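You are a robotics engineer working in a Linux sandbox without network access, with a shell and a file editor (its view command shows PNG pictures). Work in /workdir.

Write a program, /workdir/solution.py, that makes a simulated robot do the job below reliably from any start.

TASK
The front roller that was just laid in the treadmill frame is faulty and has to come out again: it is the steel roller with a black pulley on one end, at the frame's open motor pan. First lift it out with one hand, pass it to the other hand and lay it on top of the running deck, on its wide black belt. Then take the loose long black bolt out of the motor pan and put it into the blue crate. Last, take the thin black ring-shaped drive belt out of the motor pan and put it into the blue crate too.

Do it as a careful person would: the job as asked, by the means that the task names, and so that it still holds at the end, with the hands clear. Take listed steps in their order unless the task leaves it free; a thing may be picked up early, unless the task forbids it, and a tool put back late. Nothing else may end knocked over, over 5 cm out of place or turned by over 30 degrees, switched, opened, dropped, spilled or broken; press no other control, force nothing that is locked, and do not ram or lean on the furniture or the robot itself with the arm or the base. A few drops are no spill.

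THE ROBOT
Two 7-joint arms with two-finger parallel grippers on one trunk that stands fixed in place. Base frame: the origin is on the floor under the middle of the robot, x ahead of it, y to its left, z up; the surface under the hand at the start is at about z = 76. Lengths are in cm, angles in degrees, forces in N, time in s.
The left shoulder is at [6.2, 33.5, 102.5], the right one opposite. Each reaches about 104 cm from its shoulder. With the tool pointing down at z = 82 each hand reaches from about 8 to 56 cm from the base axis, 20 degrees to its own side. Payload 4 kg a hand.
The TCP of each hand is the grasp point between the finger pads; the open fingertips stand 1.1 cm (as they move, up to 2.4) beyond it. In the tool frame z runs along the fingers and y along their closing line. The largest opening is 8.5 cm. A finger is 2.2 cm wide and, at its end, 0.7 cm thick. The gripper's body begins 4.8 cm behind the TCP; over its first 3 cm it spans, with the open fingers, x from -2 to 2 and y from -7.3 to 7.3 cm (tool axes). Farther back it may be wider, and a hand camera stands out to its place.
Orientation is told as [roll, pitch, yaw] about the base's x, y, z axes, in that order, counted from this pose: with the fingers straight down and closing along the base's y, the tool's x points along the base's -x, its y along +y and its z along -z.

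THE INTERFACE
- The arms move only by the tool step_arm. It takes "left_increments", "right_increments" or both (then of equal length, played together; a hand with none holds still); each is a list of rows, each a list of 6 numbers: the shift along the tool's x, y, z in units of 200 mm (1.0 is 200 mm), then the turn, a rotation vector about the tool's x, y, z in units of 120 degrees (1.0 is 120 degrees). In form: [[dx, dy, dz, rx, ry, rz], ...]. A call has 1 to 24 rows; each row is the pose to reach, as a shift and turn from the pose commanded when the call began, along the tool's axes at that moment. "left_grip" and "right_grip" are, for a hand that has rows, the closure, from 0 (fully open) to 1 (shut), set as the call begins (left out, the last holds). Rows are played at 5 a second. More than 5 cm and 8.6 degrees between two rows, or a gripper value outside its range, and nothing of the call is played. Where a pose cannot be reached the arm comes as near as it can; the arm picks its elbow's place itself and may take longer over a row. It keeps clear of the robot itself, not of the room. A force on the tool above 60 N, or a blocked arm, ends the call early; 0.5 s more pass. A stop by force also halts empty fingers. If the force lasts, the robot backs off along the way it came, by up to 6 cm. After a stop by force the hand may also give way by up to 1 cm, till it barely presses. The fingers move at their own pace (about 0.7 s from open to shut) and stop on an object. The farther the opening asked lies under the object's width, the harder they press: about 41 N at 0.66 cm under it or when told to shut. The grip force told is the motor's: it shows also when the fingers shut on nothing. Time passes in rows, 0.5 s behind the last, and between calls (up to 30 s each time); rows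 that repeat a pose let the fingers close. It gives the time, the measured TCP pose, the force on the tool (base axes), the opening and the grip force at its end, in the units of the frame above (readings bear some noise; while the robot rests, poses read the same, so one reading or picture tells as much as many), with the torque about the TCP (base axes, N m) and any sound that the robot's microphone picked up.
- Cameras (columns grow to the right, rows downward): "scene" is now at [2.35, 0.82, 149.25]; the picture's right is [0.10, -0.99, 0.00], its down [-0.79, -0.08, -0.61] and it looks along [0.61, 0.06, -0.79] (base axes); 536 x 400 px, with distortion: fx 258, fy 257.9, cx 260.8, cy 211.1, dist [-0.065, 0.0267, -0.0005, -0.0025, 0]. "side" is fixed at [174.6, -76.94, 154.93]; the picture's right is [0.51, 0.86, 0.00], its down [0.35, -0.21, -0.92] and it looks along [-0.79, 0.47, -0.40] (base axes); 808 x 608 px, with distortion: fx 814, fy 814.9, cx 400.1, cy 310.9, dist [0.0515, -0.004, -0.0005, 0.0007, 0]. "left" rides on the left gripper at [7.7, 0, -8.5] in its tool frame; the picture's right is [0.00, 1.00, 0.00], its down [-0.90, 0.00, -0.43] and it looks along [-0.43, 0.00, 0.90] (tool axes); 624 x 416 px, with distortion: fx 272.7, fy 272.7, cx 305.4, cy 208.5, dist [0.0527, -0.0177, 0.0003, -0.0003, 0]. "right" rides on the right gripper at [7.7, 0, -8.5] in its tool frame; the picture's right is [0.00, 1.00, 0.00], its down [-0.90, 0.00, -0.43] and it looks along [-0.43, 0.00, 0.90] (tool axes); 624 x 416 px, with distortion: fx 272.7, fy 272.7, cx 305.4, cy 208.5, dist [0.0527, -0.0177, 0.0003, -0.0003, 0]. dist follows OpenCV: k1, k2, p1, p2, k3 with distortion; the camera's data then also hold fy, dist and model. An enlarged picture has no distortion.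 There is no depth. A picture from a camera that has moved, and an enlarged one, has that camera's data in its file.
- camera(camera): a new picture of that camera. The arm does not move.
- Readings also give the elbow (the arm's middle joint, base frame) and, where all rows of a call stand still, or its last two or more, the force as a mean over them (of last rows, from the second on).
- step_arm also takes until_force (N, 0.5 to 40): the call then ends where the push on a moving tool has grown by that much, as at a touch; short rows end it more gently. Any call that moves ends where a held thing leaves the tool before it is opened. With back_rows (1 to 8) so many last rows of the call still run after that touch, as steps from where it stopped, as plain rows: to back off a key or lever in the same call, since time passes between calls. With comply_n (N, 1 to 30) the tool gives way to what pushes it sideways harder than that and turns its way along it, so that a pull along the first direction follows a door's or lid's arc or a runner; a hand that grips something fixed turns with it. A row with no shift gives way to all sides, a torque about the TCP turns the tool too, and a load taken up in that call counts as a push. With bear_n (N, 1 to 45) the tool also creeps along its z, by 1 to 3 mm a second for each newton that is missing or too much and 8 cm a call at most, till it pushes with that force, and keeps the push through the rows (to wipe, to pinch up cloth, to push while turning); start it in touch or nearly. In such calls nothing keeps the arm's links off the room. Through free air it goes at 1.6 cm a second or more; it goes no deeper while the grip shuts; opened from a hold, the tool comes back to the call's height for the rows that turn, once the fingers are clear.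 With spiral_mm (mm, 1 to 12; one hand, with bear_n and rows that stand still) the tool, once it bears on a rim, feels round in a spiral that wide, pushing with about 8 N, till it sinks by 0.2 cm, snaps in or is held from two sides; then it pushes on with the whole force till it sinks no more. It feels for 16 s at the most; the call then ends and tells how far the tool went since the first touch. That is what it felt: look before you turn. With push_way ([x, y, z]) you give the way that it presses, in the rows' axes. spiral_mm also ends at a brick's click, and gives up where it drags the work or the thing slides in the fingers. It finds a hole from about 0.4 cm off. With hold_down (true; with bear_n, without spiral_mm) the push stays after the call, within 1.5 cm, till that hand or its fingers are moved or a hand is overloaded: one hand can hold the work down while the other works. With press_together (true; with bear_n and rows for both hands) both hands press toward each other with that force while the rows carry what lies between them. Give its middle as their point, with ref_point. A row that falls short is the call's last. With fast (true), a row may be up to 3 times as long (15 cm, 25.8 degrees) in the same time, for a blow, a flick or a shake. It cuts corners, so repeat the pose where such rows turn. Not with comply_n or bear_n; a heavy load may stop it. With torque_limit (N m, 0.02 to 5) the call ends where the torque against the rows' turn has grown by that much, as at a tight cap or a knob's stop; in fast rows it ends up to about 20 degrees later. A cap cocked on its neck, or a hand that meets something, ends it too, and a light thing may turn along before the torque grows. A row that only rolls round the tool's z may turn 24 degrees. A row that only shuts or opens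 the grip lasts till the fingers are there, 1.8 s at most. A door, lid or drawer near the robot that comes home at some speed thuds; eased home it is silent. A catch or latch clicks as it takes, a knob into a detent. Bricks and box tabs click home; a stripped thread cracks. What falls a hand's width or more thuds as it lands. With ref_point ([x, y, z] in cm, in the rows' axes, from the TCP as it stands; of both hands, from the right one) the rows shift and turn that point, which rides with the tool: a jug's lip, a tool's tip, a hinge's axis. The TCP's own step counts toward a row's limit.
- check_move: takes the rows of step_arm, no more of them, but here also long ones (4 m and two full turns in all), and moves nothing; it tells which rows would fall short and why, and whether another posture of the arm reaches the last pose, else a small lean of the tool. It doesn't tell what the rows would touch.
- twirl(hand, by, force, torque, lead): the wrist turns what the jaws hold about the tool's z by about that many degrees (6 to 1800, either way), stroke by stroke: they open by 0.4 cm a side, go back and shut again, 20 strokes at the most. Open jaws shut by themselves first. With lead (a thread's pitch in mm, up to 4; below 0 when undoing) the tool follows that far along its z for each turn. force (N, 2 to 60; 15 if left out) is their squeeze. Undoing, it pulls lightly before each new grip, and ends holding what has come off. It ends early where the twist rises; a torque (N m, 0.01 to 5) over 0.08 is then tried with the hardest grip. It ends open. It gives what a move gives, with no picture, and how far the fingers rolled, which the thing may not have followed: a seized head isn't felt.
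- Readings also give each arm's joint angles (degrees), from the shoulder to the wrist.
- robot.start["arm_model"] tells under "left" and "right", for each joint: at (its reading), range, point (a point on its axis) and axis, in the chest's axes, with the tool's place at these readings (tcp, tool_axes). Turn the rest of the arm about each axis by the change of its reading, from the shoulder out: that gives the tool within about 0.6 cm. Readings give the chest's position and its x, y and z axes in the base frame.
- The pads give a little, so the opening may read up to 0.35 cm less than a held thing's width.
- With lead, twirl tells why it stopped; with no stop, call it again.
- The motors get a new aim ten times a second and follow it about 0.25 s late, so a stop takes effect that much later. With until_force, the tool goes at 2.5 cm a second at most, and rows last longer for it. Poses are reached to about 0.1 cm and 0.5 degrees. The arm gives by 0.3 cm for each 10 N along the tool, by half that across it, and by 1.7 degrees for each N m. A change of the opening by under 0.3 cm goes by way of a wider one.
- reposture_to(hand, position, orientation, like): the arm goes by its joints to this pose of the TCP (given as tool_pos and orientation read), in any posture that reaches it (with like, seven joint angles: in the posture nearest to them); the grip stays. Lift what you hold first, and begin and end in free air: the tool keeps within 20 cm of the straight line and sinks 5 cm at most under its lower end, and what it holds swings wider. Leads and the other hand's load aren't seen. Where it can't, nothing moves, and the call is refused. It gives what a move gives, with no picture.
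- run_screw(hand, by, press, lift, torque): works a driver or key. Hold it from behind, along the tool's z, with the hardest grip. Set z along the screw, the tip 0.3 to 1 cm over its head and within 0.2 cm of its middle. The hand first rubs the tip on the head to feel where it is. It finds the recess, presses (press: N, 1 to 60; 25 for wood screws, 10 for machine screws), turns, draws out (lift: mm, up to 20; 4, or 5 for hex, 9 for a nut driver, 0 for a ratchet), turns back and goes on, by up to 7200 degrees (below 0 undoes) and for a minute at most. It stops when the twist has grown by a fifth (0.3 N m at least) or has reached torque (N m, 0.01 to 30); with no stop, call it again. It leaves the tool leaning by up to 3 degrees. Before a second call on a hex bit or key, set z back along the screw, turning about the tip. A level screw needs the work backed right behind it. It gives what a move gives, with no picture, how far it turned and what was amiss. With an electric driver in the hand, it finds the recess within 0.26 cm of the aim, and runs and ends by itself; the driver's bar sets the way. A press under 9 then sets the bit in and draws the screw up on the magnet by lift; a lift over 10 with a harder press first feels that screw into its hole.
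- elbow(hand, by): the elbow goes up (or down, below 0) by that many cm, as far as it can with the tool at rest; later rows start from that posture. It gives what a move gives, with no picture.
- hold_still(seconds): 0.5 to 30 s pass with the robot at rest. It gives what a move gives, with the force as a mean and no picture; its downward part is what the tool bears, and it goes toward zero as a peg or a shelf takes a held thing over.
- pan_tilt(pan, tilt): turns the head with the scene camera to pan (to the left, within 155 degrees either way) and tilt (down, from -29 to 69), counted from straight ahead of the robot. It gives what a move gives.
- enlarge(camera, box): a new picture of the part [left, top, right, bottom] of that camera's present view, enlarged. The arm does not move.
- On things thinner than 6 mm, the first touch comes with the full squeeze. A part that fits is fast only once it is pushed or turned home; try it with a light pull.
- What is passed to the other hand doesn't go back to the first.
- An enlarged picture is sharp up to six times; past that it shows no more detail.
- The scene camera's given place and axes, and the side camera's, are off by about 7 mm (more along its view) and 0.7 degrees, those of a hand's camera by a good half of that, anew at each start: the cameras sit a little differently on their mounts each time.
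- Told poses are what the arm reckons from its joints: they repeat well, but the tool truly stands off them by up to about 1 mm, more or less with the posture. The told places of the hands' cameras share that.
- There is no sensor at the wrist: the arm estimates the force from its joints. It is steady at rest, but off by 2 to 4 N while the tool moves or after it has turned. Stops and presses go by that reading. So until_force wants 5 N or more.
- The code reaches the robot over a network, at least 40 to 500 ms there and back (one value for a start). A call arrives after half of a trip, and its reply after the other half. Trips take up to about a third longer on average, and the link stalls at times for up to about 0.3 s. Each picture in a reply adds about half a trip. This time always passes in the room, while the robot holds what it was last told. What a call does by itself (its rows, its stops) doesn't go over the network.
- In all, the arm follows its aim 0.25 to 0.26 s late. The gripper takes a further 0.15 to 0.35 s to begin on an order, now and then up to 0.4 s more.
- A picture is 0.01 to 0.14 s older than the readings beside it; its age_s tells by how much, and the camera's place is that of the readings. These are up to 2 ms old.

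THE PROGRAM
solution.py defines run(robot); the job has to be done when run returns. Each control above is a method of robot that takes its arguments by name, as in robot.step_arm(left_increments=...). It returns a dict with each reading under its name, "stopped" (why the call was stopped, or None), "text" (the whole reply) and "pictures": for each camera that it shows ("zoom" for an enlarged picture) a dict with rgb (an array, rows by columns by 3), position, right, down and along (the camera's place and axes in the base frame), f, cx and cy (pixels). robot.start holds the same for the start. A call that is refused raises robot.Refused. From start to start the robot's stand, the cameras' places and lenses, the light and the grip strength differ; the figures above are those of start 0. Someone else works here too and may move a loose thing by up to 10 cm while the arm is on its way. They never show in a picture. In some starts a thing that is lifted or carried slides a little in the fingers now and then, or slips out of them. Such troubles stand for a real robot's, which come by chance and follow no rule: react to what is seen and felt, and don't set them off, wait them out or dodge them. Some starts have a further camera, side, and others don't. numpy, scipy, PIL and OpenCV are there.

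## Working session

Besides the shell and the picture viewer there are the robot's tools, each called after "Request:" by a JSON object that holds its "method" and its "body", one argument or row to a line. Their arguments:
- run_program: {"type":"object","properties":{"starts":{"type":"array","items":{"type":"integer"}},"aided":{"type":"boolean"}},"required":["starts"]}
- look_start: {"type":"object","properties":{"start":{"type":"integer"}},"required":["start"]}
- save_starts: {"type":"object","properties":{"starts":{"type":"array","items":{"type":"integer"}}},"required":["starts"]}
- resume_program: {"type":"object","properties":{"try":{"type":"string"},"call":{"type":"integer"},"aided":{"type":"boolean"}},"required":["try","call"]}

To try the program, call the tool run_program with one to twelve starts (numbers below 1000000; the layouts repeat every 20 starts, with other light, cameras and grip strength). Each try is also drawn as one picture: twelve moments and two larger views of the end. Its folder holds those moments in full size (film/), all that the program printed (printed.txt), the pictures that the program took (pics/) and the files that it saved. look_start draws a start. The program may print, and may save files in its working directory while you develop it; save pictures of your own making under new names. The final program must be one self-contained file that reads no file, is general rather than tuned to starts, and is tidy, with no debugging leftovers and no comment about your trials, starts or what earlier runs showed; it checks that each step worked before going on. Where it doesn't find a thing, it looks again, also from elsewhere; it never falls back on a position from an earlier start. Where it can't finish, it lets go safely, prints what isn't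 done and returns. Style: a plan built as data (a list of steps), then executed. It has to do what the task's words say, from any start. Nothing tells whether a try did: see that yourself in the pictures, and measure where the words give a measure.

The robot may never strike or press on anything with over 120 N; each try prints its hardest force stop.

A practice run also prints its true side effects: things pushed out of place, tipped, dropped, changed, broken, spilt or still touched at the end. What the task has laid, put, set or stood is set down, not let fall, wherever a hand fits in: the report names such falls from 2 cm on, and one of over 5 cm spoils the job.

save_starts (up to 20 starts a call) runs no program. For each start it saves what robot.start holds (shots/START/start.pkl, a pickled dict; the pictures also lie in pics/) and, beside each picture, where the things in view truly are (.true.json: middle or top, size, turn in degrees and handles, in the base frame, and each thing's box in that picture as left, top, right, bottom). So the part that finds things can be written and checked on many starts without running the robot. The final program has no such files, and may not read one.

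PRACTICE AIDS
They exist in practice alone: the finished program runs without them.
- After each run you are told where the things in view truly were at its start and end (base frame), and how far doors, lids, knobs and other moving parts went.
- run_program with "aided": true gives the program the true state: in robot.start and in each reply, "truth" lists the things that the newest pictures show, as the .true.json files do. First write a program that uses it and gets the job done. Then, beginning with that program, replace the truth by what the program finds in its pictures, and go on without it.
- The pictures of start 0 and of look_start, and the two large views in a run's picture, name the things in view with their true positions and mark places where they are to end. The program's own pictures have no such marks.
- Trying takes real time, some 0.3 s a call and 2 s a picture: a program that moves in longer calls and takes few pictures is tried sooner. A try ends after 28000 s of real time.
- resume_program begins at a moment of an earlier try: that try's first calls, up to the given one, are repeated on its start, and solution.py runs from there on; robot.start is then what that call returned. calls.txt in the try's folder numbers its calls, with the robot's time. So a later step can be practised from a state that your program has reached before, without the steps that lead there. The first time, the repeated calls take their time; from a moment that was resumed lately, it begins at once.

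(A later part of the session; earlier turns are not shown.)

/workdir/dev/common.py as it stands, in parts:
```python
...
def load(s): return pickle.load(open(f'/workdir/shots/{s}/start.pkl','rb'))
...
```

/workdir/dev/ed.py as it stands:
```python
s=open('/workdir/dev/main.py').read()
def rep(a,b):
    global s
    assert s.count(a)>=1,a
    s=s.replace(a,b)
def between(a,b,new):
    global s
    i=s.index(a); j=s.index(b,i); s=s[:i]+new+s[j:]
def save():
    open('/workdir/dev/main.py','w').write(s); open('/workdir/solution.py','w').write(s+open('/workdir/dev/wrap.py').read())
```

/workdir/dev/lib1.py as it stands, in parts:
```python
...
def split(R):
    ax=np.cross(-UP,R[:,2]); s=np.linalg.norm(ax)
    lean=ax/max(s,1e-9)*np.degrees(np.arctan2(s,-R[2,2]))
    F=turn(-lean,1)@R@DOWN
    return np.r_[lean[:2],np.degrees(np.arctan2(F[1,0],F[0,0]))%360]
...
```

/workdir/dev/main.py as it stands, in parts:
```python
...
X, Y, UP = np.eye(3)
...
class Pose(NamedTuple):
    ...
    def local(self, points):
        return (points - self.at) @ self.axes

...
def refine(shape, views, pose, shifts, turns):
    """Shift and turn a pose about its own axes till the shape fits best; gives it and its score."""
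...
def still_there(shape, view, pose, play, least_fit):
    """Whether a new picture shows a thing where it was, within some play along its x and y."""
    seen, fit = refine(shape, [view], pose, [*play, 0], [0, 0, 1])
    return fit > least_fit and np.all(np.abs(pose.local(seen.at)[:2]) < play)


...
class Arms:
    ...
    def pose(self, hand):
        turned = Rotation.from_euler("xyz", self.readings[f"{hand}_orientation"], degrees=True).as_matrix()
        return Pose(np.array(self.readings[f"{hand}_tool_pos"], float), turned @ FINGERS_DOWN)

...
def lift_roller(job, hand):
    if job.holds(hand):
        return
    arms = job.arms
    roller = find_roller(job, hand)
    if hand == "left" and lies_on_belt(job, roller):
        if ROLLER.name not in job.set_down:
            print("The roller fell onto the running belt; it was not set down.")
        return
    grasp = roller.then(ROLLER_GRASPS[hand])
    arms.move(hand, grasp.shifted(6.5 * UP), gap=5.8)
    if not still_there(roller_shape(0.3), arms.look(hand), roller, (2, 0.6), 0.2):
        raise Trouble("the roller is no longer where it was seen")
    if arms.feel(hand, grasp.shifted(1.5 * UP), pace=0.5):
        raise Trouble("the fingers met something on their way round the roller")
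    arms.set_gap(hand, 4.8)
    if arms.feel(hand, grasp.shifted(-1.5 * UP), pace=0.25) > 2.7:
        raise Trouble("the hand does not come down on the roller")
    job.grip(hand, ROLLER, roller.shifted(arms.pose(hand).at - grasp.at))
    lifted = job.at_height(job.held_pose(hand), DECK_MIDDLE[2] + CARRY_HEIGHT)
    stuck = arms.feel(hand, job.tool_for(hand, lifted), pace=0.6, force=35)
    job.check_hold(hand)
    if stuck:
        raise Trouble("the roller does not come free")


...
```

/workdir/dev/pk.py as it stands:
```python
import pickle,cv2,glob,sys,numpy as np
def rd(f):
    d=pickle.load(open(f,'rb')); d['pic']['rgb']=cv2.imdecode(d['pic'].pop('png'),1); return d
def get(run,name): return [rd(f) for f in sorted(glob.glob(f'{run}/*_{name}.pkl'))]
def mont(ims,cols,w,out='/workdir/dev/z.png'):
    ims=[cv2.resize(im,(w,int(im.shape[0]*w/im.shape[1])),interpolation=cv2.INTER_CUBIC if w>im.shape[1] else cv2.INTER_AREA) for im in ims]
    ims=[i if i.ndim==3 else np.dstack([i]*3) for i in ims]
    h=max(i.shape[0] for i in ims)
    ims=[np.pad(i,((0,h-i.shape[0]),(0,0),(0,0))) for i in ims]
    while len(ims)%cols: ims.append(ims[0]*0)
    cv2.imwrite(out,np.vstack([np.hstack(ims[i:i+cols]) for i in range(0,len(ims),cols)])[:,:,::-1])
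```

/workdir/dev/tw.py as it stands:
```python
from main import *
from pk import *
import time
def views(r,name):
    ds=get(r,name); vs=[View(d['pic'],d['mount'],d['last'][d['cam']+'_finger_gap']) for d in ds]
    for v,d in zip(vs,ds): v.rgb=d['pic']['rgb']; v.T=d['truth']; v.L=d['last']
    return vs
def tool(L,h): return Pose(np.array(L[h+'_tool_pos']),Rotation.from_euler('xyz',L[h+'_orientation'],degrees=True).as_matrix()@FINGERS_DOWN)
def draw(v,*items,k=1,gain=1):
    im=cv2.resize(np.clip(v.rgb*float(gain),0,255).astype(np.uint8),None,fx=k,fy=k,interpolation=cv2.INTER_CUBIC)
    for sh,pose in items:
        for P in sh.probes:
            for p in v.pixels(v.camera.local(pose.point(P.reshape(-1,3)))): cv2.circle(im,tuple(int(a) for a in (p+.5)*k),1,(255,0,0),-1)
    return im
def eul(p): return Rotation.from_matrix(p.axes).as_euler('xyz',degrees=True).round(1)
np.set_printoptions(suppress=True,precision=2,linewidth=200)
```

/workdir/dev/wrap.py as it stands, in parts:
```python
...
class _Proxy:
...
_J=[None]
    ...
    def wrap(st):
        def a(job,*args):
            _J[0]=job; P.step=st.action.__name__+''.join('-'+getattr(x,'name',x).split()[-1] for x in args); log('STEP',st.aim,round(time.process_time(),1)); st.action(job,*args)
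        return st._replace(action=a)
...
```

```bash
cd /workdir/dev; cat > t13.py <<'EOF'
from tw import *
import glob,sys,re
for r in sorted(sum((glob.glob('../runs/'+a+'*') for a in sys.argv[1:]),[])):
    out=[]
    for nm,tn in (('offer_roller','front roller'),('stow_part-bolt','roller bolt'),('stow_part-belt','drive belt')):
        d=get(r,nm)[0]; t=tool(d['last'],'right'); out.append(t.local(np.array(d['truth'][tn]['centre'])).round(1))
    L=open(r+'/log.txt').read(); m=re.search(r'STEP lay the roller.*\n.*\n.* l (\[.*?\]) ',L); p=np.array(eval(m[1]))
    d=get(r,'check_roller')[0]; out.append((np.array(d['truth']['front roller']['centre'])-p).round(1))
    print(r[-12:],*out, re.findall('heard: [a-z ]*',L))
EOF
python3 t13.py 013 014 015 016
```

```text
s/013_start5 [ 0.9 -0.   1.5] [-0. -0.  2.] [-0.4  5.2  1.3] [-0.2 -4.7 -0.5] []
s/014_start0 [ 0.8 -0.   1.2] [ 0.1 -0.   2. ] [0.5 5.1 1.3] [-0.1 -4.6 -0.5] []
s/014_start1 [0.4 0.  0.7] [ 0.5 -0.   2. ] [0.4 5.1 1. ] [-0.3 -5.  -0.7] []
/014_start12 [ 1.  -0.   1.4] [-0.1  0.   1.9] [-0.6  5.   1.3] [ 0.2 -4.4 -0.4] []
/014_start14 [0.7 0.  1.2] [-0.1  0.1  2. ] [-0.6  5.   1. ] [-0.5 -4.4 -0.6] []
/014_start15 [0.9 0.1 1.1] [-0.1  0.   1.8] [0.4 5.  1.1] [-0.2 -4.4 -0.6] []
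/014_start16 [ 0.8 -0.1  1.3] [-0.1 -0.1  2. ] [0.3 5.1 1. ] [ 0.  -4.3 -2. ] []
/014_start17 [0.9 0.  1.6] [ 0.3 -0.   2. ] [-0.   5.1  1.1] [-0.1 -4.4 -0.7] []
/014_start19 [ 0.4 -0.   1.6] [ 0.  -0.1  2. ] [-0.4  5.1  1.3] [ 0.2 -4.5 -1.4] []
s/014_start2 [ 0.6 -0.   1.2] [-0.1 -0.   2. ] [-0.3  5.1  1.3] [ 0.3 -4.6 -0.5] []
s/014_start3 [0.8 0.1 1.3] [-0.3  0.1  2. ] [-0.3  5.   1. ] [-0.1 -4.6 -0.5] []
s/014_start8 [1.  0.  1.6] [-0.1  0.   2. ] [-0.6  5.   1.3] [ 0.  -4.7 -0.7] []
s/014_start9 [ 0.6 -0.   1.1] [0.1 0.  1.9] [0.5 5.1 1.3] [-0.1 -4.9 -0.8] []
015_start110 [0.7 0.  1.1] [-0.  -0.1  1.9] [0.6 5.  1.3] [ 0.3 -4.5 -0.5] []
016_start101 [0.5 0.  1.6] [-0.3  0.   1.9] [0.1 5.  0.7] [ 0.2 -4.7 -0.6] []
016_start102 [ 1.  -0.   1.4] [-0.2 -0.   2. ] [0.5 5.1 1.3] [ 0.5 -4.5 -0.6] []
016_start103 [0.7 0.1 1.4] [ 0.1 -0.1  1.9] [0.5 5.1 1.3] [-0.1 -4.3 -0.5] []
016_start104 [0.8 0.  1.4] [-0.1  0.1  1.9] [0.4 5.  1.4] [-0.  -4.8 -0.5] []
016_start105 [ 0.9 -0.   1.3] [-0.1 -0.   1.9] [0.5 5.1 1.4] [ 0.3 -4.2 -0.5] []
016_start106 [ 0.9 -0.   1.4] [-0.1  0.   1.9] [0.5 5.  1.2] [-0.2 -4.4 -0.6] []
016_start107 [ 0.7 -0.   1.3] [0. 0. 2.] [0.3 5.  1.2] [-0.4 -4.4 -0.9] []
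016_start108 [0.9 0.  1.4] [-0.1  0.   2. ] [0.4 5.  1.1] [-0.1 -4.4 -0.6] []
016_start109 [1.1 0.1 1.3] [ 0.1 -0.   1.8] [0.2 4.9 0.7] [-0.2 -4.7 -0.4] []
016_start111 [1.  0.  1.5] [-0.2  0.1  1.9] [0.5 5.1 1.2] [-0.1 -4.9 -0.7] []
016_start112 [ 1.1 -0.   1.6] [ 0.1 -0.1  2. ] [0.6 5.1 1.4] [-0.3 -4.4 -0.5] []
016_start118 [0.6 0.  1.4] [-0.  0.  2.] [0.3 5.1 1. ] [ 0.  -4.5 -0.6] []
```

```bash
cd /workdir; for s in 014_start16 014_start19; do awk '/STEP pass the roller/{c=1} /STEP find the crate/{c=0} c==1' runs/$s/log.txt | grep -v " pic \|drive belt\|roller bolt\|blue\|roller 0.5\|roller 0.2 3\| r \[.*gap [68]\| l \[.*gap 8" | sed 's/ q \[.*//' | cut -c1-150 | tail -n +4; done
```

```text
  #28 73.6 r [65.31, -1.52, 99.63] [-0.3, 46.0, -88.2] F [0.7, 3.7, -10.4] T [-1.15, 0.04, 0.16] gap 4.16 26.2
      TRUE front roller [65.2, 0.0, 99.3] 2.0 5 [94.9, 103.6]
  #30 76.3 r [65.33, -1.57, 99.59] [-0.4, 46.1, -87.9] F [0.4, 4.3, -11.3] T [-1.18, 0.13, 0.26] gap 4.16 26.5
      TRUE front roller [65.2, -0.1, 99.2] 2.0 5 [94.9, 103.5]
    fit roller 0.2 2 [65.33 -6.42 99.59] [ 0.2 -0.4 91.9] d [0.06 0.02 0.  ] 0.56
  #32 78.1 r [65.2, -1.48, 99.54] [-0.2, 45.5, -87.3] F [0.4, 3.5, -10.7] T [-0.95, 0.13, 0.22] gap 4.16 27.1
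  #33 83.3 r [65.2, -1.5, 99.55] [-0.2, 45.5, -87.3] F [1.7, 2.5, -10.2] T [-0.96, 0.26, 0.16] gap 4.16 26.5
  #34 85.3 l [64.74, 5.78, 104.59] [-0.2, 46.6, 92.3] F [0.0, -4.1, 3.8] T [0.99, -0.16, 0.27] gap 7.04 0.0
  #34 85.3 r [65.21, -1.51, 99.55] [-0.2, 45.5, -87.3] F [0.7, 2.0, -11.4] T [-0.74, 0.12, 0.13] gap 4.16 26.6
  #35 89.0 l [64.88, 4.4, 99.57] [-0.1, 46.1, 92.3] F [1.9, 0.3, -1.1] T [-0.25, 0.13, -0.19] gap 7.04 0.2
  #35 89.0 r [65.2, -1.51, 99.55] [-0.2, 45.5, -87.4] F [1.6, 2.3, -11.0] T [-0.83, 0.17, 0.26] gap 4.16 26.4
  #36 91.1 l [64.9, 4.37, 99.57] [-0.1, 46.1, 92.4] F [1.9, 1.9, -0.5] T [-0.26, 0.11, -0.29] gap 4.16 26.6
  #36 91.1 r [65.2, -1.54, 99.53] [-0.3, 45.5, -87.3] F [1.5, 1.0, -11.4] T [-0.92, 0.22, 0.28] gap 4.16 26.6
STEP take the right hand off the roller 6.0
  #37 93.3 l [64.9, 4.32, 99.14] [0.0, 45.6, 92.5] F [1.7, 1.6, -6.6] T [0.1, 0.13, -0.34] gap 4.16 26.5
  #38 95.7 l [64.91, 4.32, 99.14] [0.0, 45.6, 92.5] F [1.2, 1.5, -5.9] T [0.26, 0.14, -0.32] gap 4.16 26.1
  #39 101.3 l [64.9, 4.32, 99.14] [0.1, 45.6, 92.5] F [1.1, 0.0, -5.3] T [0.33, 0.08, -0.31] gap 4.16 26.0
STEP have the roller in the left hand 6.0
STEP lay the roller on the running belt 6.0
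  #40 105.8 l [68.62, 30.63, 99.62] [0.2, 44.2, 92.7] F [2.0, 1.0, -4.1] T [0.04, 0.03, -0.47] gap 4.12 25.6
  #41 109.5 l [68.68, 30.54, 97.24] [-0.7, 43.8, 92.0] F [-1.2, 0.5, -0.5] T [0.03, 0.05, 0.11] gap 4.12 25.6
    TEXT ["stopped in row 15 (left hand): the force on the tool changed by as much as was asked; the commanded pose now lies on the row's line, as far
  #42 110.9 l [68.6, 30.63, 97.2] [-0.1, 43.7, 92.4] F [-0.8, -1.2, -0.4] T [0.11, 0.11, 0.06] gap 6.08 0.1
  #43 112.9 l [68.6, 30.57, 104.8] [-0.1, 43.6, 92.4] F [-0.8, -0.8, -0.7] T [-0.04, 0.23, 0.01] gap 6.08 0.1
STEP see the roller on the running belt 6.1
      TRUE front roller [68.7, 26.2, 95.2] 2.0 15 [89.9, 100.5]
  #29 70.0 r [63.9, 0.98, 99.49] [-0.5, 45.4, -86.9] F [-0.9, 0.1, -12.7] T [-0.69, -0.03, 0.12] gap 4.12 25.6
      TRUE front roller [63.8, 2.4, 98.7] 4.0 12 [93.0, 104.5]
  #31 72.5 r [63.91, 0.98, 99.53] [-0.4, 45.4, -86.8] F [-1.7, -0.6, -12.3] T [-0.61, -0.14, 0.03] gap 4.12 25.3
      TRUE front roller [63.8, 2.4, 98.8] 4.0 12 [93.0, 104.5]
    fit roller 0.2 2 [63.9  -3.58 99.61] [-0.   4.4 93. ] d [0.14 0.16 0.  ] 0.57
  #33 75.2 r [63.92, 0.72, 99.9] [-0.7, 49.8, -86.8] F [0.5, -0.4, -11.5] T [-0.66, 0.04, 0.23] gap 4.12 25.2
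  #34 80.1 r [63.82, 0.75, 99.94] [-0.7, 49.8, -86.8] F [-0.3, 0.1, -12.8] T [-0.56, -0.02, 0.1] gap 4.12 26.2
  #35 82.3 l [63.41, 8.24, 104.56] [0.4, 46.0, 93.9] F [2.9, 0.8, -0.5] T [-0.78, 0.47, -0.19] gap 7.03 0.0
  #35 82.3 r [63.82, 0.74, 99.94] [-0.7, 49.8, -86.8] F [-0.8, 0.2, -12.6] T [-0.57, -0.09, 0.1] gap 4.12 25.6
  #36 85.8 l [63.53, 6.77, 99.65] [0.4, 46.0, 94.4] F [-0.6, 0.7, 0.9] T [0.06, 0.08, 0.0] gap 7.03 0.1
  #36 85.8 r [63.82, 0.75, 99.94] [-0.7, 49.8, -86.8] F [-0.5, -0.1, -12.1] T [-0.66, -0.05, 0.11] gap 4.12 25.4
  #37 87.8 l [63.48, 6.8, 99.72] [0.0, 46.0, 93.8] F [-3.3, 0.1, 0.6] T [-0.01, 0.01, 0.1] gap 4.12 26.4
  #37 87.8 r [63.88, 0.74, 99.92] [-0.7, 49.8, -87.1] F [1.5, -2.2, -13.0] T [-0.41, -0.09, -0.03] gap 4.12 26.0
STEP take the right hand off the roller 5.8
  #38 89.9 l [63.49, 6.71, 99.33] [0.1, 45.5, 94.0] F [-1.3, -0.1, -4.7] T [0.53, -0.01, 0.09] gap 4.12 26.7
  #39 92.2 l [63.49, 6.7, 99.34] [0.1, 45.5, 93.9] F [-1.2, -0.5, -4.8] T [0.59, 0.01, -0.17] gap 4.12 26.8
  #40 97.8 l [63.49, 6.7, 99.33] [0.1, 45.5, 94.0] F [-1.5, -0.4, -5.2] T [0.36, -0.13, 0.0] gap 4.12 26.7
  #41 98.7 l [63.49, 6.71, 99.33] [0.1, 45.5, 94.0] F [-1.4, -0.5, -5.4] T [0.41, -0.11, -0.05] gap 4.12 26.4
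STEP have the roller in the left hand 5.8
STEP lay the roller on the running belt 5.8
  #42 102.8 l [68.97, 30.18, 99.62] [-0.3, 43.8, 93.5] F [-0.4, -1.2, -5.4] T [0.67, -0.03, -0.15] gap 4.12 26.9
  #43 106.9 l [69.02, 30.16, 96.57] [-1.4, 44.4, 92.6] F [-0.2, 0.2, -0.9] T [-0.25, -0.21, 0.1] gap 4.12 27.0
    TEXT ["stopped in row 16 (left hand): the force on the tool changed by as much as was asked; the commanded pose now lies on the row's line, as far
  #44 108.2 l [68.94, 30.17, 96.53] [-0.6, 44.3, 93.1] F [-1.2, 0.2, -0.9] T [-0.09, -0.21, 0.18] gap 6.07 0.1
  #45 110.1 l [68.94, 30.17, 104.97] [-0.6, 44.3, 93.1] F [-0.3, 0.3, -0.7] T [-0.04, -0.15, -0.02] gap 6.07 0.1
STEP see the roller on the running belt 5.8
      TRUE front roller [69.2, 25.7, 95.2] 3.0 15 [89.9, 100.5]
```

```bash
cd /workdir/dev; cat > mkf.py <<'EOF'
import sys,pickle
# usage: mkf.py "start:step:hand:nth:fraction" ...   (drops the held thing in the nth long call of that step)
F={}
for a in sys.argv[1:]:
    s,step,hand,n,fr=a.split(':'); d=pickle.load(open(f'/workdir/shots/{s}/start.pkl','rb'))
    F[tuple(d['left_tool_pos'])+tuple(d['right_tool_pos'])]=(step,hand,int(n),float(fr))
H='''
def hook(P,log):
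    F=%r
    me=np.r_[P._r.start['left_tool_pos'],P._r.start['right_tool_pos']]
    step,hand,n,fr=F[min(F,key=lambda k:np.linalg.norm(me-k))]
    st={'k':0}; base=P.step_arm
    def sa(**kw):
        rows=kw.get(hand+'_increments')
        if rows and len(rows)>2 and P.step==step and hand in _J[0].grasps:
            st['k']+=1
            if st['k']==n:
                kw[hand+'_increments']=rows[:max(1,int(len(rows)*fr))]; base(**kw)
                g=1-(P.last[hand+'_finger_gap']+1.5)/8.5
                base(**{hand+'_increments':[[0]*6]*6,hand+'_grip':g})
                builtins.print('FAULT',step,hand,P.last[hand+'_tool_pos']); log('!! FAULT')
                if 'roller' in step:
                    up=(_J[0].arms.pose(hand).axes.T@UP*4/20).tolist()
                    _J[0].arms.readings=P.last; up=(_J[0].arms.pose(hand).axes.T@UP*4/20).tolist(); base(**{hand+'_increments':[up+[0]*3]})
                r=dict(base(**{hand+'_increments':[[0]*6],hand+'_grip':1.0})); r['stopped']='the held thing left the tool'; return r
        return base(**kw)
    P.step_arm=sa
''' % F
open('/workdir/solution.py','w').write(open('/workdir/dev/main.py').read()+open('/workdir/dev/wrap.py').read()+H)
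EOF
python3 - <<'EOF'
from ed import *
rep('''refine(shape, [view], pose, [*play, 0], [0, 0, 1])''','''refine(shape, [view], pose, np.r_[play, 0] * 0.6, [0, 0, 1])''')
rep('roller, (2, 0.6), 0.2)','roller, (2.5, 0.7), 0.2)')
save()
EOF
python3 mkf.py 0:lift_roller-right:right:1:1 1:offer_roller:right:1:0.5 2:offer_roller:right:1:0.75 10:offer_roller:right:1:1 4:offer_roller:right:2:1 5:lay_roller:left:1:0.5
```

```text
(no output)
```

Request:
{"method": "run_program", "body": {
  "starts": [0,1,2,10,4,5],
  "aided": true
}}

```text
start 0: the program ran to its end; ended at 328 s after 140 calls; force stops 0; side effects: none; picture: runs/017_start0/film.png
truly, at the start (base frame, cm): front roller middle [58.4, -22.7, 90.9], turned -92.0 degrees; running deck middle [68.3, 35.0, 91.2], turned -85.0 degrees; roller bolt middle [48.5, -30.1, 87.3], turned 0.0 degrees; blue parts crate middle [49.8, -47.2, 80.9], turned -90.0 degrees; drive belt middle [58.3, -31.0, 88.5], turned -90.0 degrees; red mains switch middle [50.9, -39.9, 88.7], turned to -12.0 degrees (shut -12.0, open 12.0); treadmill base frame middle [57.2, 23.5, 87.9], turned -90.0 degrees; motor pan screw middle [40.6, -24.8, 88.0], turned -90.0 degrees; loose motor cable middle [47.7, -19.4, 87.7]; treadmill plug middle [44.0, 2.9, 79.4], turned -145.0 degrees; motor pan screw middle [40.4, -19.5, 88.0], turned -90.0 degrees; black hex key middle [48.2, 3.8, 76.2], turned 28.0 degrees; black hex key middle [48.3, 12.6, 76.2], turned -96.0 degrees; black hex key middle [44.7, 9.9, 76.2], turned -112.0 degrees; black hex key middle [49.3, 15.6, 76.2], turned 82.0 degrees; running belt middle [65.0, 35.0, 91.1], its own corners [[44.1, 83.4, 91.6], [56.1, -15.3, 89.2], [87.9, -12.9, 89.2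], [76.1, 87.5, 91.8]], 100% lying open
truly, at the end (base frame, cm): front roller middle [68.0, 30.9, 95.2], turned 1.0 degrees; running deck middle [68.3, 35.0, 91.2], turned -85.0 degrees; roller bolt middle [42.5, -50.6, 76.9], turned -87.0 degrees; blue parts crate middle [49.8, -47.2, 80.9], turned -90.0 degrees; drive belt middle [53.5, -52.9, 76.8], turned -74.0 degrees; running belt middle [65.0, 35.1, 91.1], its own corners [[44.1, 83.4, 91.6], [56.1, -15.3, 89.6], [87.9, -12.8, 89.6], [76.1, 87.5, 91.8]], 100% lying open; red mains switch middle [50.9, -39.9, 88.7], turned to -12.0 degrees (shut -12.0, open 12.0); treadmill base frame middle [57.2, 23.5, 87.9], turned -90.0 degrees; loose motor cable middle [47.8, -19.3, 87.7]; motor pan screw middle [40.6, -24.8, 88.0], turned -90.0 degrees; motor pan screw middle [40.4, -19.5, 88.0], turned -90.0 degrees; motor pan screw middle [74.4, -24.8, 88.0], turned -90.0 degrees; motor pan screw middle [74.6, -19.5, 88.0], turned -90.0 degrees
truly, parts that move: red mains switch turns from -12 (shut) to 12 (open) degrees: -12 at the start, -12 to -12 on the way, -12 at the end; near transport wheel turns from 0 (shut) to 360 (open) degrees: 0 at the start, 0 to 0 on the way, -0 at the end; far transport wheel turns from 0 (shut) to 360 (open) degrees: 0 at the start, 0 to 0 on the way, -0 at the end; green cordless driver bit turns from 0 (shut) to 360 (open) degrees: -0 at the start, -0 to -0 on the way, -0 at the end; blue cordless driver bit turns from 0 (shut) to 360 (open) degrees: -0 at the start, -0 to -0 on the way, -0 at the end; green cordless driver direction switch slides from -4 (shut) to 4 (open) mm: 4 at the start, 4 to 4 on the way, 4 at the end
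FAULT lift_roller-right right [57.03, -22.91, 99.49]
Could not lift the roller out with the right hand: it is not in the right fingers, whose gap is 0.0 cm
Done: the roller lies on the running belt; the bolt and the drive belt are in the crate.
t 328.2 pics 42 cpu 44

start 1: the program ran to its end; ended at 315 s after 141 calls; force stops 0; side effects: none; picture: runs/017_start1/film.png
truly, at the start (base frame, cm): front roller middle [63.4, -27.7, 90.9], turned -92.0 degrees; running deck middle [73.3, 30.0, 91.2], turned -85.0 degrees; roller bolt middle [53.5, -35.1, 87.3], turned 0.0 degrees; blue parts crate middle [54.8, -52.2, 80.9], turned -90.0 degrees; drive belt middle [63.3, -36.0, 88.5], turned -90.0 degrees; treadmill base frame middle [62.2, 18.5, 87.9], turned -90.0 degrees; treadmill plug middle [49.0, -2.1, 79.4], turned -145.0 degrees; black hex key middle [53.2, -1.2, 76.2], turned 28.0 degrees; black hex key middle [53.3, 7.6, 76.2], turned -96.0 degrees; black hex key middle [49.7, 4.9, 76.2], turned -112.0 degrees; loose motor cable middle [52.7, -24.4, 87.7]; black hex key middle [54.3, 10.6, 76.2], turned 82.0 degrees; motor pan screw middle [45.6, -29.8, 88.0], turned -90.0 degrees; motor pan screw middle [45.4, -24.5, 88.0], turned -90.0 degrees; black hex key middle [50.2, 12.1, 76.2], turned 81.0 degrees; black hex key middle [44.2, 7.7, 76.2], turned 90.0 degrees
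truly, at the end (base frame, cm): front roller middle [69.1, 25.9, 95.2], turned 6.0 degrees; running deck middle [73.3, 30.0, 91.2], turned -85.0 degrees; roller bolt middle [47.7, -55.4, 76.9], turned -87.0 degrees; blue parts crate middle [54.8, -52.2, 80.9], turned -90.0 degrees; drive belt middle [58.8, -57.8, 76.8], turned -76.0 degrees; motor pan screw middle [45.6, -29.8, 88.0], turned -90.0 degrees; loose motor cable middle [52.8, -24.5, 87.7]; motor pan screw middle [45.4, -24.5, 88.0], turned -90.0 degrees; running belt middle [70.0, 30.1, 91.1], its own corners [[49.1, 78.4, 91.6], [61.0, -20.3, 89.3], [92.8, -18.0, 89.2], [81.1, 82.5, 91.8]], 100% lying open; treadmill base frame middle [62.2, 18.5, 87.9], turned -90.0 degrees; near transport wheel middle [38.3, -25.5, 85.3], turned to -0.0 degrees (shut 0.0, open 360.0)
truly, parts that move: near transport wheel turns from 0 (shut) to 360 (open) degrees: 0 at the start, 0 to 0 on the way, -0 at the end; blue cordless driver bit turns from 0 (shut) to 360 (open) degrees: -0 at the start, -0 to -0 on the way, -0 at the end; red mains switch turns from -12 (shut) to 12 (open) degrees: -12 at the start, -12 to -12 on the way, -12 at the end; far transport wheel turns from 0 (shut) to 360 (open) degrees: 0 at the start, 0 to 0 on the way, -0 at the end; green cordless driver bit turns from 0 (shut) to 360 (open) degrees: -0 at the start, -0 to -0 on the way, -0 at the end; green cordless driver direction switch slides from -4 (shut) to 4 (open) mm: 4 at the start, 4 to 4 on the way, 4 at the end
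FAULT offer_roller right [62.82, -22.56, 99.29]
Could not pass the roller to the left hand: the right hand fell short of its aim: the held thing left the tool
Done: the roller lies on the running belt; the bolt and the drive belt are in the crate.
t 314.7 pics 42 cpu 44

start 2: the program ran to its end; ended at 512 s after 202 calls; force stops 0; side effects: drive belt was let fall 2 cm into its place; picture: runs/017_start2/film.png
truly, at the start (base frame, cm): front roller middle [58.4, -27.7, 90.9], turned -92.0 degrees; running deck middle [68.3, 30.0, 91.2], turned -85.0 degrees; roller bolt middle [48.5, -35.1, 87.3], turned 0.0 degrees; blue parts crate middle [49.8, -52.2, 80.9], turned -90.0 degrees; drive belt middle [58.3, -36.0, 88.5], turned -90.0 degrees; treadmill base frame middle [57.2, 18.5, 87.9], turned -90.0 degrees; treadmill plug middle [44.0, -2.1, 79.4], turned -145.0 degrees; black hex key middle [48.2, -1.2, 76.2], turned 28.0 degrees; motor pan screw middle [40.6, -29.8, 88.0], turned -90.0 degrees; black hex key middle [48.3, 7.6, 76.2], turned -96.0 degrees; loose motor cable middle [47.7, -24.4, 87.7]; black hex key middle [49.3, 10.6, 76.2], turned 82.0 degrees; black hex key middle [44.7, 4.9, 76.2], turned -112.0 degrees; red mains switch middle [50.9, -44.9, 88.7], turned to -12.0 degrees (shut -12.0, open 12.0); black hex key middle [45.2, 12.1, 76.2], turned 81.0 degrees; running belt middle [65.0, 30.0, 91.1], its own corners [[44.1, 78.4, 91.6], [56.1, -20.3, 89.2], [87.9, -17.9, 89.2], [76.1, 82.5, 91.8]], 100% lying open
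truly, at the end (base frame, cm): front roller middle [69.5, 25.7, 95.2], turned -173.0 degrees; running deck middle [68.3, 30.0, 91.2], turned -85.0 degrees; roller bolt middle [42.9, -55.6, 76.8], turned -98.0 degrees; blue parts crate middle [49.8, -52.2, 80.9], turned -90.0 degrees; drive belt middle [55.4, -60.5, 76.8], turned -127.0 degrees; running belt middle [65.0, 30.1, 91.1], its own corners [[44.1, 78.4, 91.6], [56.0, -20.4, 89.6], [87.8, -18.0, 89.2], [76.1, 82.5, 91.8]], 100% lying open; loose motor cable middle [47.9, -24.5, 87.7]; motor pan screw middle [40.6, -29.8, 88.0], turned -90.0 degrees; motor pan screw middle [40.4, -24.5, 88.0], turned -90.0 degrees; red mains switch middle [50.9, -44.9, 88.7], turned to -12.0 degrees (shut -12.0, open 12.0); treadmill base frame middle [57.2, 18.5, 87.9], turned -90.0 degrees; motor pan screw middle [74.4, -29.8, 88.0], turned -90.0 degrees; motor pan screw middle [74.6, -24.5, 88.0], turned -90.0 degrees
truly, parts that move: red mains switch turns from -12 (shut) to 12 (open) degrees: -12 at the start, -12 to -12 on the way, -12 at the end; near transport wheel turns from 0 (shut) to 360 (open) degrees: 0 at the start, 0 to 0 on the way, -0 at the end; far transport wheel turns from 0 (shut) to 360 (open) degrees: 0 at the start, 0 to 0 on the way, -0 at the end; green cordless driver bit turns from 0 (shut) to 360 (open) degrees: -0 at the start, -0 to -0 on the way, -0 at the end; blue cordless driver bit turns from 0 (shut) to 360 (open) degrees: -0 at the start, -0 to -0 on the way, -0 at the end; green cordless driver direction switch slides from -4 (shut) to 4 (open) mm: 4 at the start, 4 to 4 on the way, 4 at the end; green cordless driver trigger slides from 0 (shut) to 7 (open) mm: -0 at the start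, -0 to -0 on the way, -0 at the end
FAULT offer_roller right [60.23, -18.4, 99.49]
Could not pass the roller to the left hand: the right hand fell short of its aim: the held thing left the tool
Could not take the drive belt out of the motor pan: it is not in the right fingers, whose gap is 0.0 cm
Could not take the drive belt out of the motor pan: it is not in the right fingers, whose gap is 0.0 cm
Could not take the drive belt out of the motor pan: it is not in the right fingers, whose gap is 0.0 cm
Done: the roller lies on the running belt; the bolt and the drive belt are in the crate.
t 511.5 pics 63 cpu 103

start 10: the program ran to its end; ended at 332 s after 143 calls; force stops 0; side effects: none; picture: runs/017_start10/film.png
truly, at the start (base frame, cm): front roller middle [63.4, -12.7, 90.9], turned -92.0 degrees; running deck middle [73.3, 45.0, 91.2], turned -85.0 degrees; roller bolt middle [53.5, -20.0, 87.3], turned 0.0 degrees; blue parts crate middle [54.8, -37.2, 80.9], turned -90.0 degrees; drive belt middle [63.3, -21.0, 88.5], turned -90.0 degrees; motor pan screw middle [45.6, -14.8, 88.0], turned -90.0 degrees; motor pan screw middle [45.4, -9.5, 88.0], turned -90.0 degrees; near transport wheel middle [38.3, -10.5, 85.3], turned to 0.0 degrees (shut 0.0, open 360.0); loose motor cable middle [52.7, -9.3, 87.7]; red mains switch middle [55.9, -29.8, 88.7], turned to -12.0 degrees (shut -12.0, open 12.0); blue cordless driver direction switch middle [31.0, 10.1, 82.6], slid to 0.4 (shut -0.4, open 0.4); treadmill plug middle [49.0, 12.9, 79.4], turned -145.0 degrees; blue cordless driver middle [28.9, 10.3, 83.0], turned -87.0 degrees; blue cordless driver bit middle [34.4, 3.7, 80.8], turned to -0.0 degrees (shut 0.0, open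 360.0); blue cordless driver trigger middle [29.5, 8.5, 82.8], slid to -0.0 (shut 0.0, open 0.7); treadmill base frame middle [62.2, 33.5, 87.9], turned -90.0 degrees
truly, at the end (base frame, cm): front roller middle [68.5, 34.5, 95.3], turned -170.0 degrees; running deck middle [73.3, 45.0, 91.2], turned -85.0 degrees; roller bolt middle [47.8, -40.3, 76.9], turned -86.0 degrees; blue parts crate middle [54.8, -37.2, 80.9], turned -90.0 degrees; drive belt middle [59.0, -43.3, 76.8], turned -72.0 degrees; red mains switch middle [55.9, -29.8, 88.7], turned to -12.0 degrees (shut -12.0, open 12.0); treadmill base frame middle [62.2, 33.5, 87.9], turned -90.0 degrees; motor pan screw middle [45.6, -14.8, 88.0], turned -90.0 degrees; running belt middle [70.0, 45.1, 91.1], its own corners [[49.1, 93.4, 91.6], [61.0, -5.3, 89.5], [92.9, -2.9, 89.5], [81.0, 97.5, 91.8]], 100% lying open; loose motor cable middle [52.7, -9.3, 87.7]; motor pan screw middle [45.4, -9.5, 88.0], turned -90.0 degrees
truly, parts that move: near transport wheel turns from 0 (shut) to 360 (open) degrees: 0 at the start, 0 to 0 on the way, -0 at the end; red mains switch turns from -12 (shut) to 12 (open) degrees: -12 at the start, -12 to -12 on the way, -12 at the end; blue cordless driver direction switch slides from -4 (shut) to 4 (open) mm: 4 at the start, 4 to 4 on the way, 4 at the end; blue cordless driver bit turns from 0 (shut) to 360 (open) degrees: -0 at the start, -0 to -0 on the way, -0 at the end; blue cordless driver trigger slides from 0 (shut) to 7 (open) mm: -0 at the start, -0 to -0 on the way, -0 at the end; far transport wheel turns from 0 (shut) to 360 (open) degrees: 0 at the start, 0 to 0 on the way, -0 at the end; green cordless driver bit turns from 0 (shut) to 360 (open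) degrees: -0 at the start, -0 to -0 on the way, -0 at the end; green cordless driver direction switch slides from -4 (shut) to 4 (open) mm: 4 at the start, 4 to 4 on the way, 4 at the end
FAULT offer_roller right [65.49, -2.86, 99.72]
Could not pass the roller to the left hand: the right hand fell short of its aim: the held thing left the tool
Done: the roller lies on the running belt; the bolt and the drive belt are in the crate.
t 331.3 pics 42 cpu 43

start 4: the program ran to its end; ended at 315 s after 141 calls; force stops 0; side effects: none; picture: runs/017_start4/film.png
truly, at the start (base frame, cm): front roller middle [63.4, -27.7, 90.9], turned -92.0 degrees; running deck middle [73.3, 30.0, 91.2], turned -85.0 degrees; roller bolt middle [53.5, -35.1, 87.3], turned 0.0 degrees; blue parts crate middle [54.8, -52.2, 80.9], turned -90.0 degrees; drive belt middle [63.3, -36.0, 88.5], turned -90.0 degrees; treadmill base frame middle [62.2, 18.5, 87.9], turned -90.0 degrees; motor pan screw middle [45.6, -29.8, 88.0], turned -90.0 degrees; motor pan screw middle [45.4, -24.5, 88.0], turned -90.0 degrees; treadmill plug middle [49.0, -2.1, 79.4], turned -145.0 degrees; red mains switch middle [55.9, -44.9, 88.7], turned to -12.0 degrees (shut -12.0, open 12.0); near transport wheel middle [38.3, -25.5, 85.3], turned to 0.0 degrees (shut 0.0, open 360.0); loose motor cable middle [52.7, -24.4, 87.7]; black hex key middle [53.2, -1.2, 76.2], turned 28.0 degrees; black hex key middle [49.7, 4.9, 76.2], turned -112.0 degrees; black hex key middle [53.3, 7.6, 76.2], turned -96.0 degrees; black hex key middle [54.3, 10.6, 76.2], turned 82.0 degrees
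truly, at the end (base frame, cm): front roller middle [68.8, 26.0, 95.2], turned 2.0 degrees; running deck middle [73.3, 30.0, 91.2], turned -85.0 degrees; roller bolt middle [47.7, -55.3, 76.9], turned -89.0 degrees; blue parts crate middle [54.8, -52.2, 80.9], turned -90.0 degrees; drive belt middle [58.6, -57.9, 76.8], turned -72.0 degrees; motor pan screw middle [45.6, -29.8, 88.0], turned -90.0 degrees; loose motor cable middle [52.7, -24.4, 87.7]; motor pan screw middle [45.4, -24.5, 88.0], turned -90.0 degrees; running belt middle [70.0, 30.1, 91.1], its own corners [[49.1, 78.4, 91.6], [61.0, -20.3, 89.4], [92.9, -17.9, 89.5], [81.1, 82.5, 91.8]], 100% lying open; red mains switch middle [55.9, -44.9, 88.7], turned to -12.0 degrees (shut -12.0, open 12.0); treadmill base frame middle [62.2, 18.5, 87.9], turned -90.0 degrees; near transport wheel middle [38.3, -25.5, 85.3], turned to -0.0 degrees (shut 0.0, open 360.0)
truly, parts that move: red mains switch turns from -12 (shut) to 12 (open) degrees: -12 at the start, -12 to -12 on the way, -12 at the end; near transport wheel turns from 0 (shut) to 360 (open) degrees: 0 at the start, 0 to 0 on the way, -0 at the end; blue cordless driver bit turns from 0 (shut) to 360 (open) degrees: -0 at the start, -0 to -0 on the way, -0 at the end; far transport wheel turns from 0 (shut) to 360 (open) degrees: 0 at the start, 0 to 0 on the way, -0 at the end; green cordless driver bit turns from 0 (shut) to 360 (open) degrees: -0 at the start, -0 to -0 on the way, -0 at the end; green cordless driver direction switch slides from -4 (shut) to 4 (open) mm: 4 at the start, 4 to 4 on the way, 4 at the end
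FAULT offer_roller right [66.04, -4.46, 99.28]
Could not pass the roller to the left hand: the right hand fell short of its aim: the held thing left the tool
Done: the roller lies on the running belt; the bolt and the drive belt are in the crate.
t 314.9 pics 42 cpu 44

start 5: the program ran to its end; ended at 291 s after 131 calls; force stops 0; side effects: front roller was let fall 4 cm into its place; picture: runs/017_start5/film.png
truly, at the start (base frame, cm): front roller middle [58.4, -27.7, 90.9], turned -92.0 degrees; running deck middle [68.3, 30.0, 91.2], turned -85.0 degrees; roller bolt middle [48.5, -35.1, 87.3], turned 0.0 degrees; blue parts crate middle [49.8, -52.2, 80.9], turned -90.0 degrees; drive belt middle [58.3, -36.0, 88.5], turned -90.0 degrees; treadmill base frame middle [57.2, 18.5, 87.9], turned -90.0 degrees; red mains switch middle [50.9, -44.9, 88.7], turned to -12.0 degrees (shut -12.0, open 12.0); motor pan screw middle [40.6, -29.8, 88.0], turned -90.0 degrees; loose motor cable middle [47.7, -24.4, 87.7]; treadmill plug middle [44.0, -2.1, 79.4], turned -145.0 degrees; motor pan screw middle [40.4, -24.5, 88.0], turned -90.0 degrees; black hex key middle [48.2, -1.2, 76.2], turned 28.0 degrees; black hex key middle [48.3, 7.6, 76.2], turned -96.0 degrees; black hex key middle [44.7, 4.9, 76.2], turned -112.0 degrees; near transport wheel middle [33.3, -25.5, 85.3], turned to 0.0 degrees (shut 0.0, open 360.0); black hex key middle [49.3, 10.6, 76.2], turned 82.0 degrees
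truly, at the end (base frame, cm): front roller middle [66.6, 11.5, 95.2], turned 7.0 degrees; running deck middle [68.3, 30.0, 91.2], turned -85.0 degrees; roller bolt middle [42.9, -55.5, 76.9], turned -91.0 degrees; blue parts crate middle [49.8, -52.2, 80.9], turned -90.0 degrees; drive belt middle [54.1, -58.1, 76.8], turned -79.0 degrees; running belt middle [65.0, 30.1, 91.1], its own corners [[44.1, 78.4, 91.6], [56.0, -20.3, 89.5], [87.9, -17.9, 89.4], [76.1, 82.5, 91.8]], 100% lying open; loose motor cable middle [47.7, -24.4, 87.7]; motor pan screw middle [40.6, -29.8, 88.0], turned -90.0 degrees; motor pan screw middle [40.4, -24.5, 88.0], turned -90.0 degrees; treadmill base frame middle [57.2, 18.5, 87.9], turned -90.0 degrees; motor pan screw middle [74.4, -29.8, 88.0], turned -90.0 degrees; motor pan screw middle [74.6, -24.5, 88.0], turned -90.0 degrees
truly, parts that move: red mains switch turns from -12 (shut) to 12 (open) degrees: -12 at the start, -12 to -12 on the way, -12 at the end; near transport wheel turns from 0 (shut) to 360 (open) degrees: 0 at the start, 0 to 0 on the way, -0 at the end; far transport wheel turns from 0 (shut) to 360 (open) degrees: 0 at the start, 0 to 0 on the way, -0 at the end; green cordless driver bit turns from 0 (shut) to 360 (open) degrees: -0 at the start, -0 to -0 on the way, -0 at the end; blue cordless driver bit turns from 0 (shut) to 360 (open) degrees: -0 at the start, -0 to -0 on the way, -0 at the end; green cordless driver direction switch slides from -4 (shut) to 4 (open) mm: 4 at the start, 4 to 4 on the way, 4 at the end
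FAULT lay_roller left [66.11, 16.11, 99.37]
Could not lay the roller on the running belt: the left hand fell short of its aim: the held thing left the tool
The roller fell onto the running belt; it was not set down.
Done: the roller lies on the running belt; the bolt and the drive belt are in the crate.
t 291.2 pics 41 cpu 44
```

```bash
cd /workdir; grep "TRUE drive" runs/017_start2/log.txt | head -3; awk '/STEP take the drive/{c=1} /STEP see the/{c=0} c==1' runs/017_start2/log.txt | grep " r \[\|TRUE drive\|!!\|ring 0.15.* 0\.[456]" | grep -v "gap [8]\|gap [12].[09]\|gap 2.0" | sed 's/ T \[[^]]*\]//; s/ q \[.*//' | cut -c1-130; cd dev; cat > t10.py <<'EOF'
from tw import *
vs=views('../runs/017_start2','take_part-belt')
mont([np.clip(vs[i].rgb*1.5,0,255).astype(np.uint8) for i in (0,6,13,27)],2,520)
EOF
python3 t10.py
```

```text
      TRUE drive belt [58.3, -36.0, 88.5] -90.0 9 [86.9, 90.1]
      TRUE drive belt [54.2, -40.9, 90.1] -169.0 32 [86.3, 93.9]
      TRUE drive belt [54.1, -40.9, 90.1] -170.0 32 [86.3, 93.8]
    fit ring 0.15 3 [ 70.92 -35.81  89.18] [20.1 -4.4 57.4] d [0.36 0.76 0.5 ] 0.31
    fit ring 0.15 3 [ 54.42 -40.8   90.12] [-21.1  18.9  34.2] d [-0.21 -0.06  0.09] 0.54
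  #124 300.6 r [54.72, -36.41, 96.99] [-0.3, 0.0, 177.3] F [1.9, 0.1, -2.4] gap 2.56 0.0
  #126 306.8 r [54.77, -36.44, 90.19] [0.2, 0.0, 177.4] F [-3.3, 2.0, 1.1] gap 2.56 0.1
  #127 308.1 r [54.79, -36.44, 90.22] [0.2, 0.0, 177.4] F [-2.9, 1.0, 1.4] gap 0.0 22.8
!! Could not take the drive belt out of the motor pan: it is not in the right fingers, whose gap is 0.0 cm
  #128 310.0 r [54.79, -36.44, 90.21] [0.2, 0.0, 177.4] F [-2.7, 0.6, 1.7] gap 0.0 22.8
  #129 311.0 r [54.79, -36.44, 90.21] [0.2, 0.0, 177.4] F [-2.7, 0.6, 1.8] gap 0.0 22.4
      TRUE drive belt [54.1, -40.9, 90.1] -170.0 32 [86.3, 93.8]
    fit ring 0.15 3 [ 54.14 -40.8   90.29] [ -6.6 -30.2 -71.7] d [ 0.26 -0.1   0.3 ] 0.54
  #144 354.3 r [52.71, -36.63, 96.91] [0.0, 0.0, -164.9] F [-0.8, -0.8, 3.1] gap 2.6 0.1
  #146 360.4 r [52.69, -36.6, 90.47] [0.0, -0.2, -164.8] F [0.1, 0.9, -0.8] gap 2.6 0.0
  #147 361.8 r [52.7, -36.61, 90.52] [-0.1, -0.1, -164.9] F [-1.3, 0.1, 0.1] gap 0.0 18.0
!! Could not take the drive belt out of the motor pan: it is not in the right fingers, whose gap is 0.0 cm
  #148 363.6 r [52.7, -36.61, 90.51] [0.0, -0.1, -164.9] F [-1.6, 0.3, 0.3] gap 0.0 17.3
  #149 364.7 r [52.7, -36.6, 90.51] [0.0, -0.1, -164.9] F [-1.7, 0.3, 0.5] gap 0.0 17.7
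      TRUE drive belt [53.8, -40.8, 90.1] -172.0 31 [86.5, 93.7]
    fit ring 0.15 3 [ 53.99 -40.79  90.16] [-16.6  22.2  47.9] d [ 0.02 -0.32  0.35] 0.53
  #164 408.5 r [54.81, -36.4, 96.9] [0.4, 0.1, 171.8] F [-1.9, 1.4, -0.7] gap 2.56 0.0
  #166 414.9 r [54.78, -36.36, 90.28] [-0.1, -0.1, 171.8] F [0.3, -1.6, -1.2] gap 2.56 0.0
  #167 416.5 r [54.78, -36.37, 90.29] [-0.1, -0.1, 171.8] F [0.8, -2.3, -2.0] gap 0.0 22.1
!! Could not take the drive belt out of the motor pan: it is not in the right fingers, whose gap is 0.0 cm
  #168 418.3 r [54.78, -36.37, 90.29] [-0.1, -0.1, 171.8] F [0.7, -2.4, -1.9] gap 0.0 22.6
  #169 419.3 r [54.78, -36.37, 90.29] [-0.1, -0.1, 171.8] F [0.9, -2.0, -1.9] gap 0.0 22.4
      TRUE drive belt [54.1, -40.8, 90.1] -169.0 31 [86.3, 93.8]
    fit ring 0.15 3 [ 46.56 -21.04  88.83] [15.9 12.4 27.8] d [-0.15 -0.39  0.68] 0.23
    fit ring 0.15 3 [ 54.3  -40.81  90.12] [-25.2  -8.2 -14.2] d [ 0.08 -0.06  0.08] 0.56
  #184 469.0 r [56.54, -36.91, 96.91] [-0.1, 0.0, 156.5] F [-0.2, -1.7, -1.4] gap 2.56 0.1
  #186 475.2 r [56.5, -36.89, 90.47] [-0.1, 0.0, 156.5] F [-0.2, 0.8, -0.1] gap 2.56 0.2
  #187 476.9 r [56.48, -36.88, 90.48] [-0.1, -0.1, 156.4] F [0.5, -0.2, -0.3] gap 0.44 24.2
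  #188 478.9 r [56.46, -36.86, 91.95] [-0.1, 0.0, 156.4] F [-1.1, 2.2, -1.6] gap 0.36 22.8
  #189 480.3 r [56.49, -36.85, 95.88] [-0.1, 0.0, 156.5] F [0.1, -0.3, 2.4] gap 0.32 22.6
  #190 483.0 r [54.06, -55.2, 95.89] [0.3, -0.1, -179.8] F [0.5, 1.9, 1.1] gap 0.32 22.5
      TRUE drive belt [54.9, -60.2, 94.4] -127.0 24 [91.5, 97.4]
  #192 490.9 r [54.04, -55.16, 80.67] [-0.2, -0.1, -179.8] F [-0.3, -2.5, -0.6] gap 0.32 23.2
  #193 493.1 r [54.14, -55.01, 79.8] [-0.1, 0.1, -179.9] F [1.8, 3.3, 0.8] gap 0.32 23.1
  #194 494.1 r [54.09, -55.17, 80.14] [-0.1, 0.1, -180.0] F [-0.4, 1.0, -1.1] gap 0.32 22.8
  #195 495.5 r [54.1, -55.15, 80.13] [-0.1, 0.1, -179.9] F [-0.4, 1.3, -0.9] gap 2.29 0.0
  #196 498.7 r [54.04, -55.1, 97.9] [-0.1, 0.2, -180.0] F [1.1, 3.3, -1.0] gap 2.29 0.1
```

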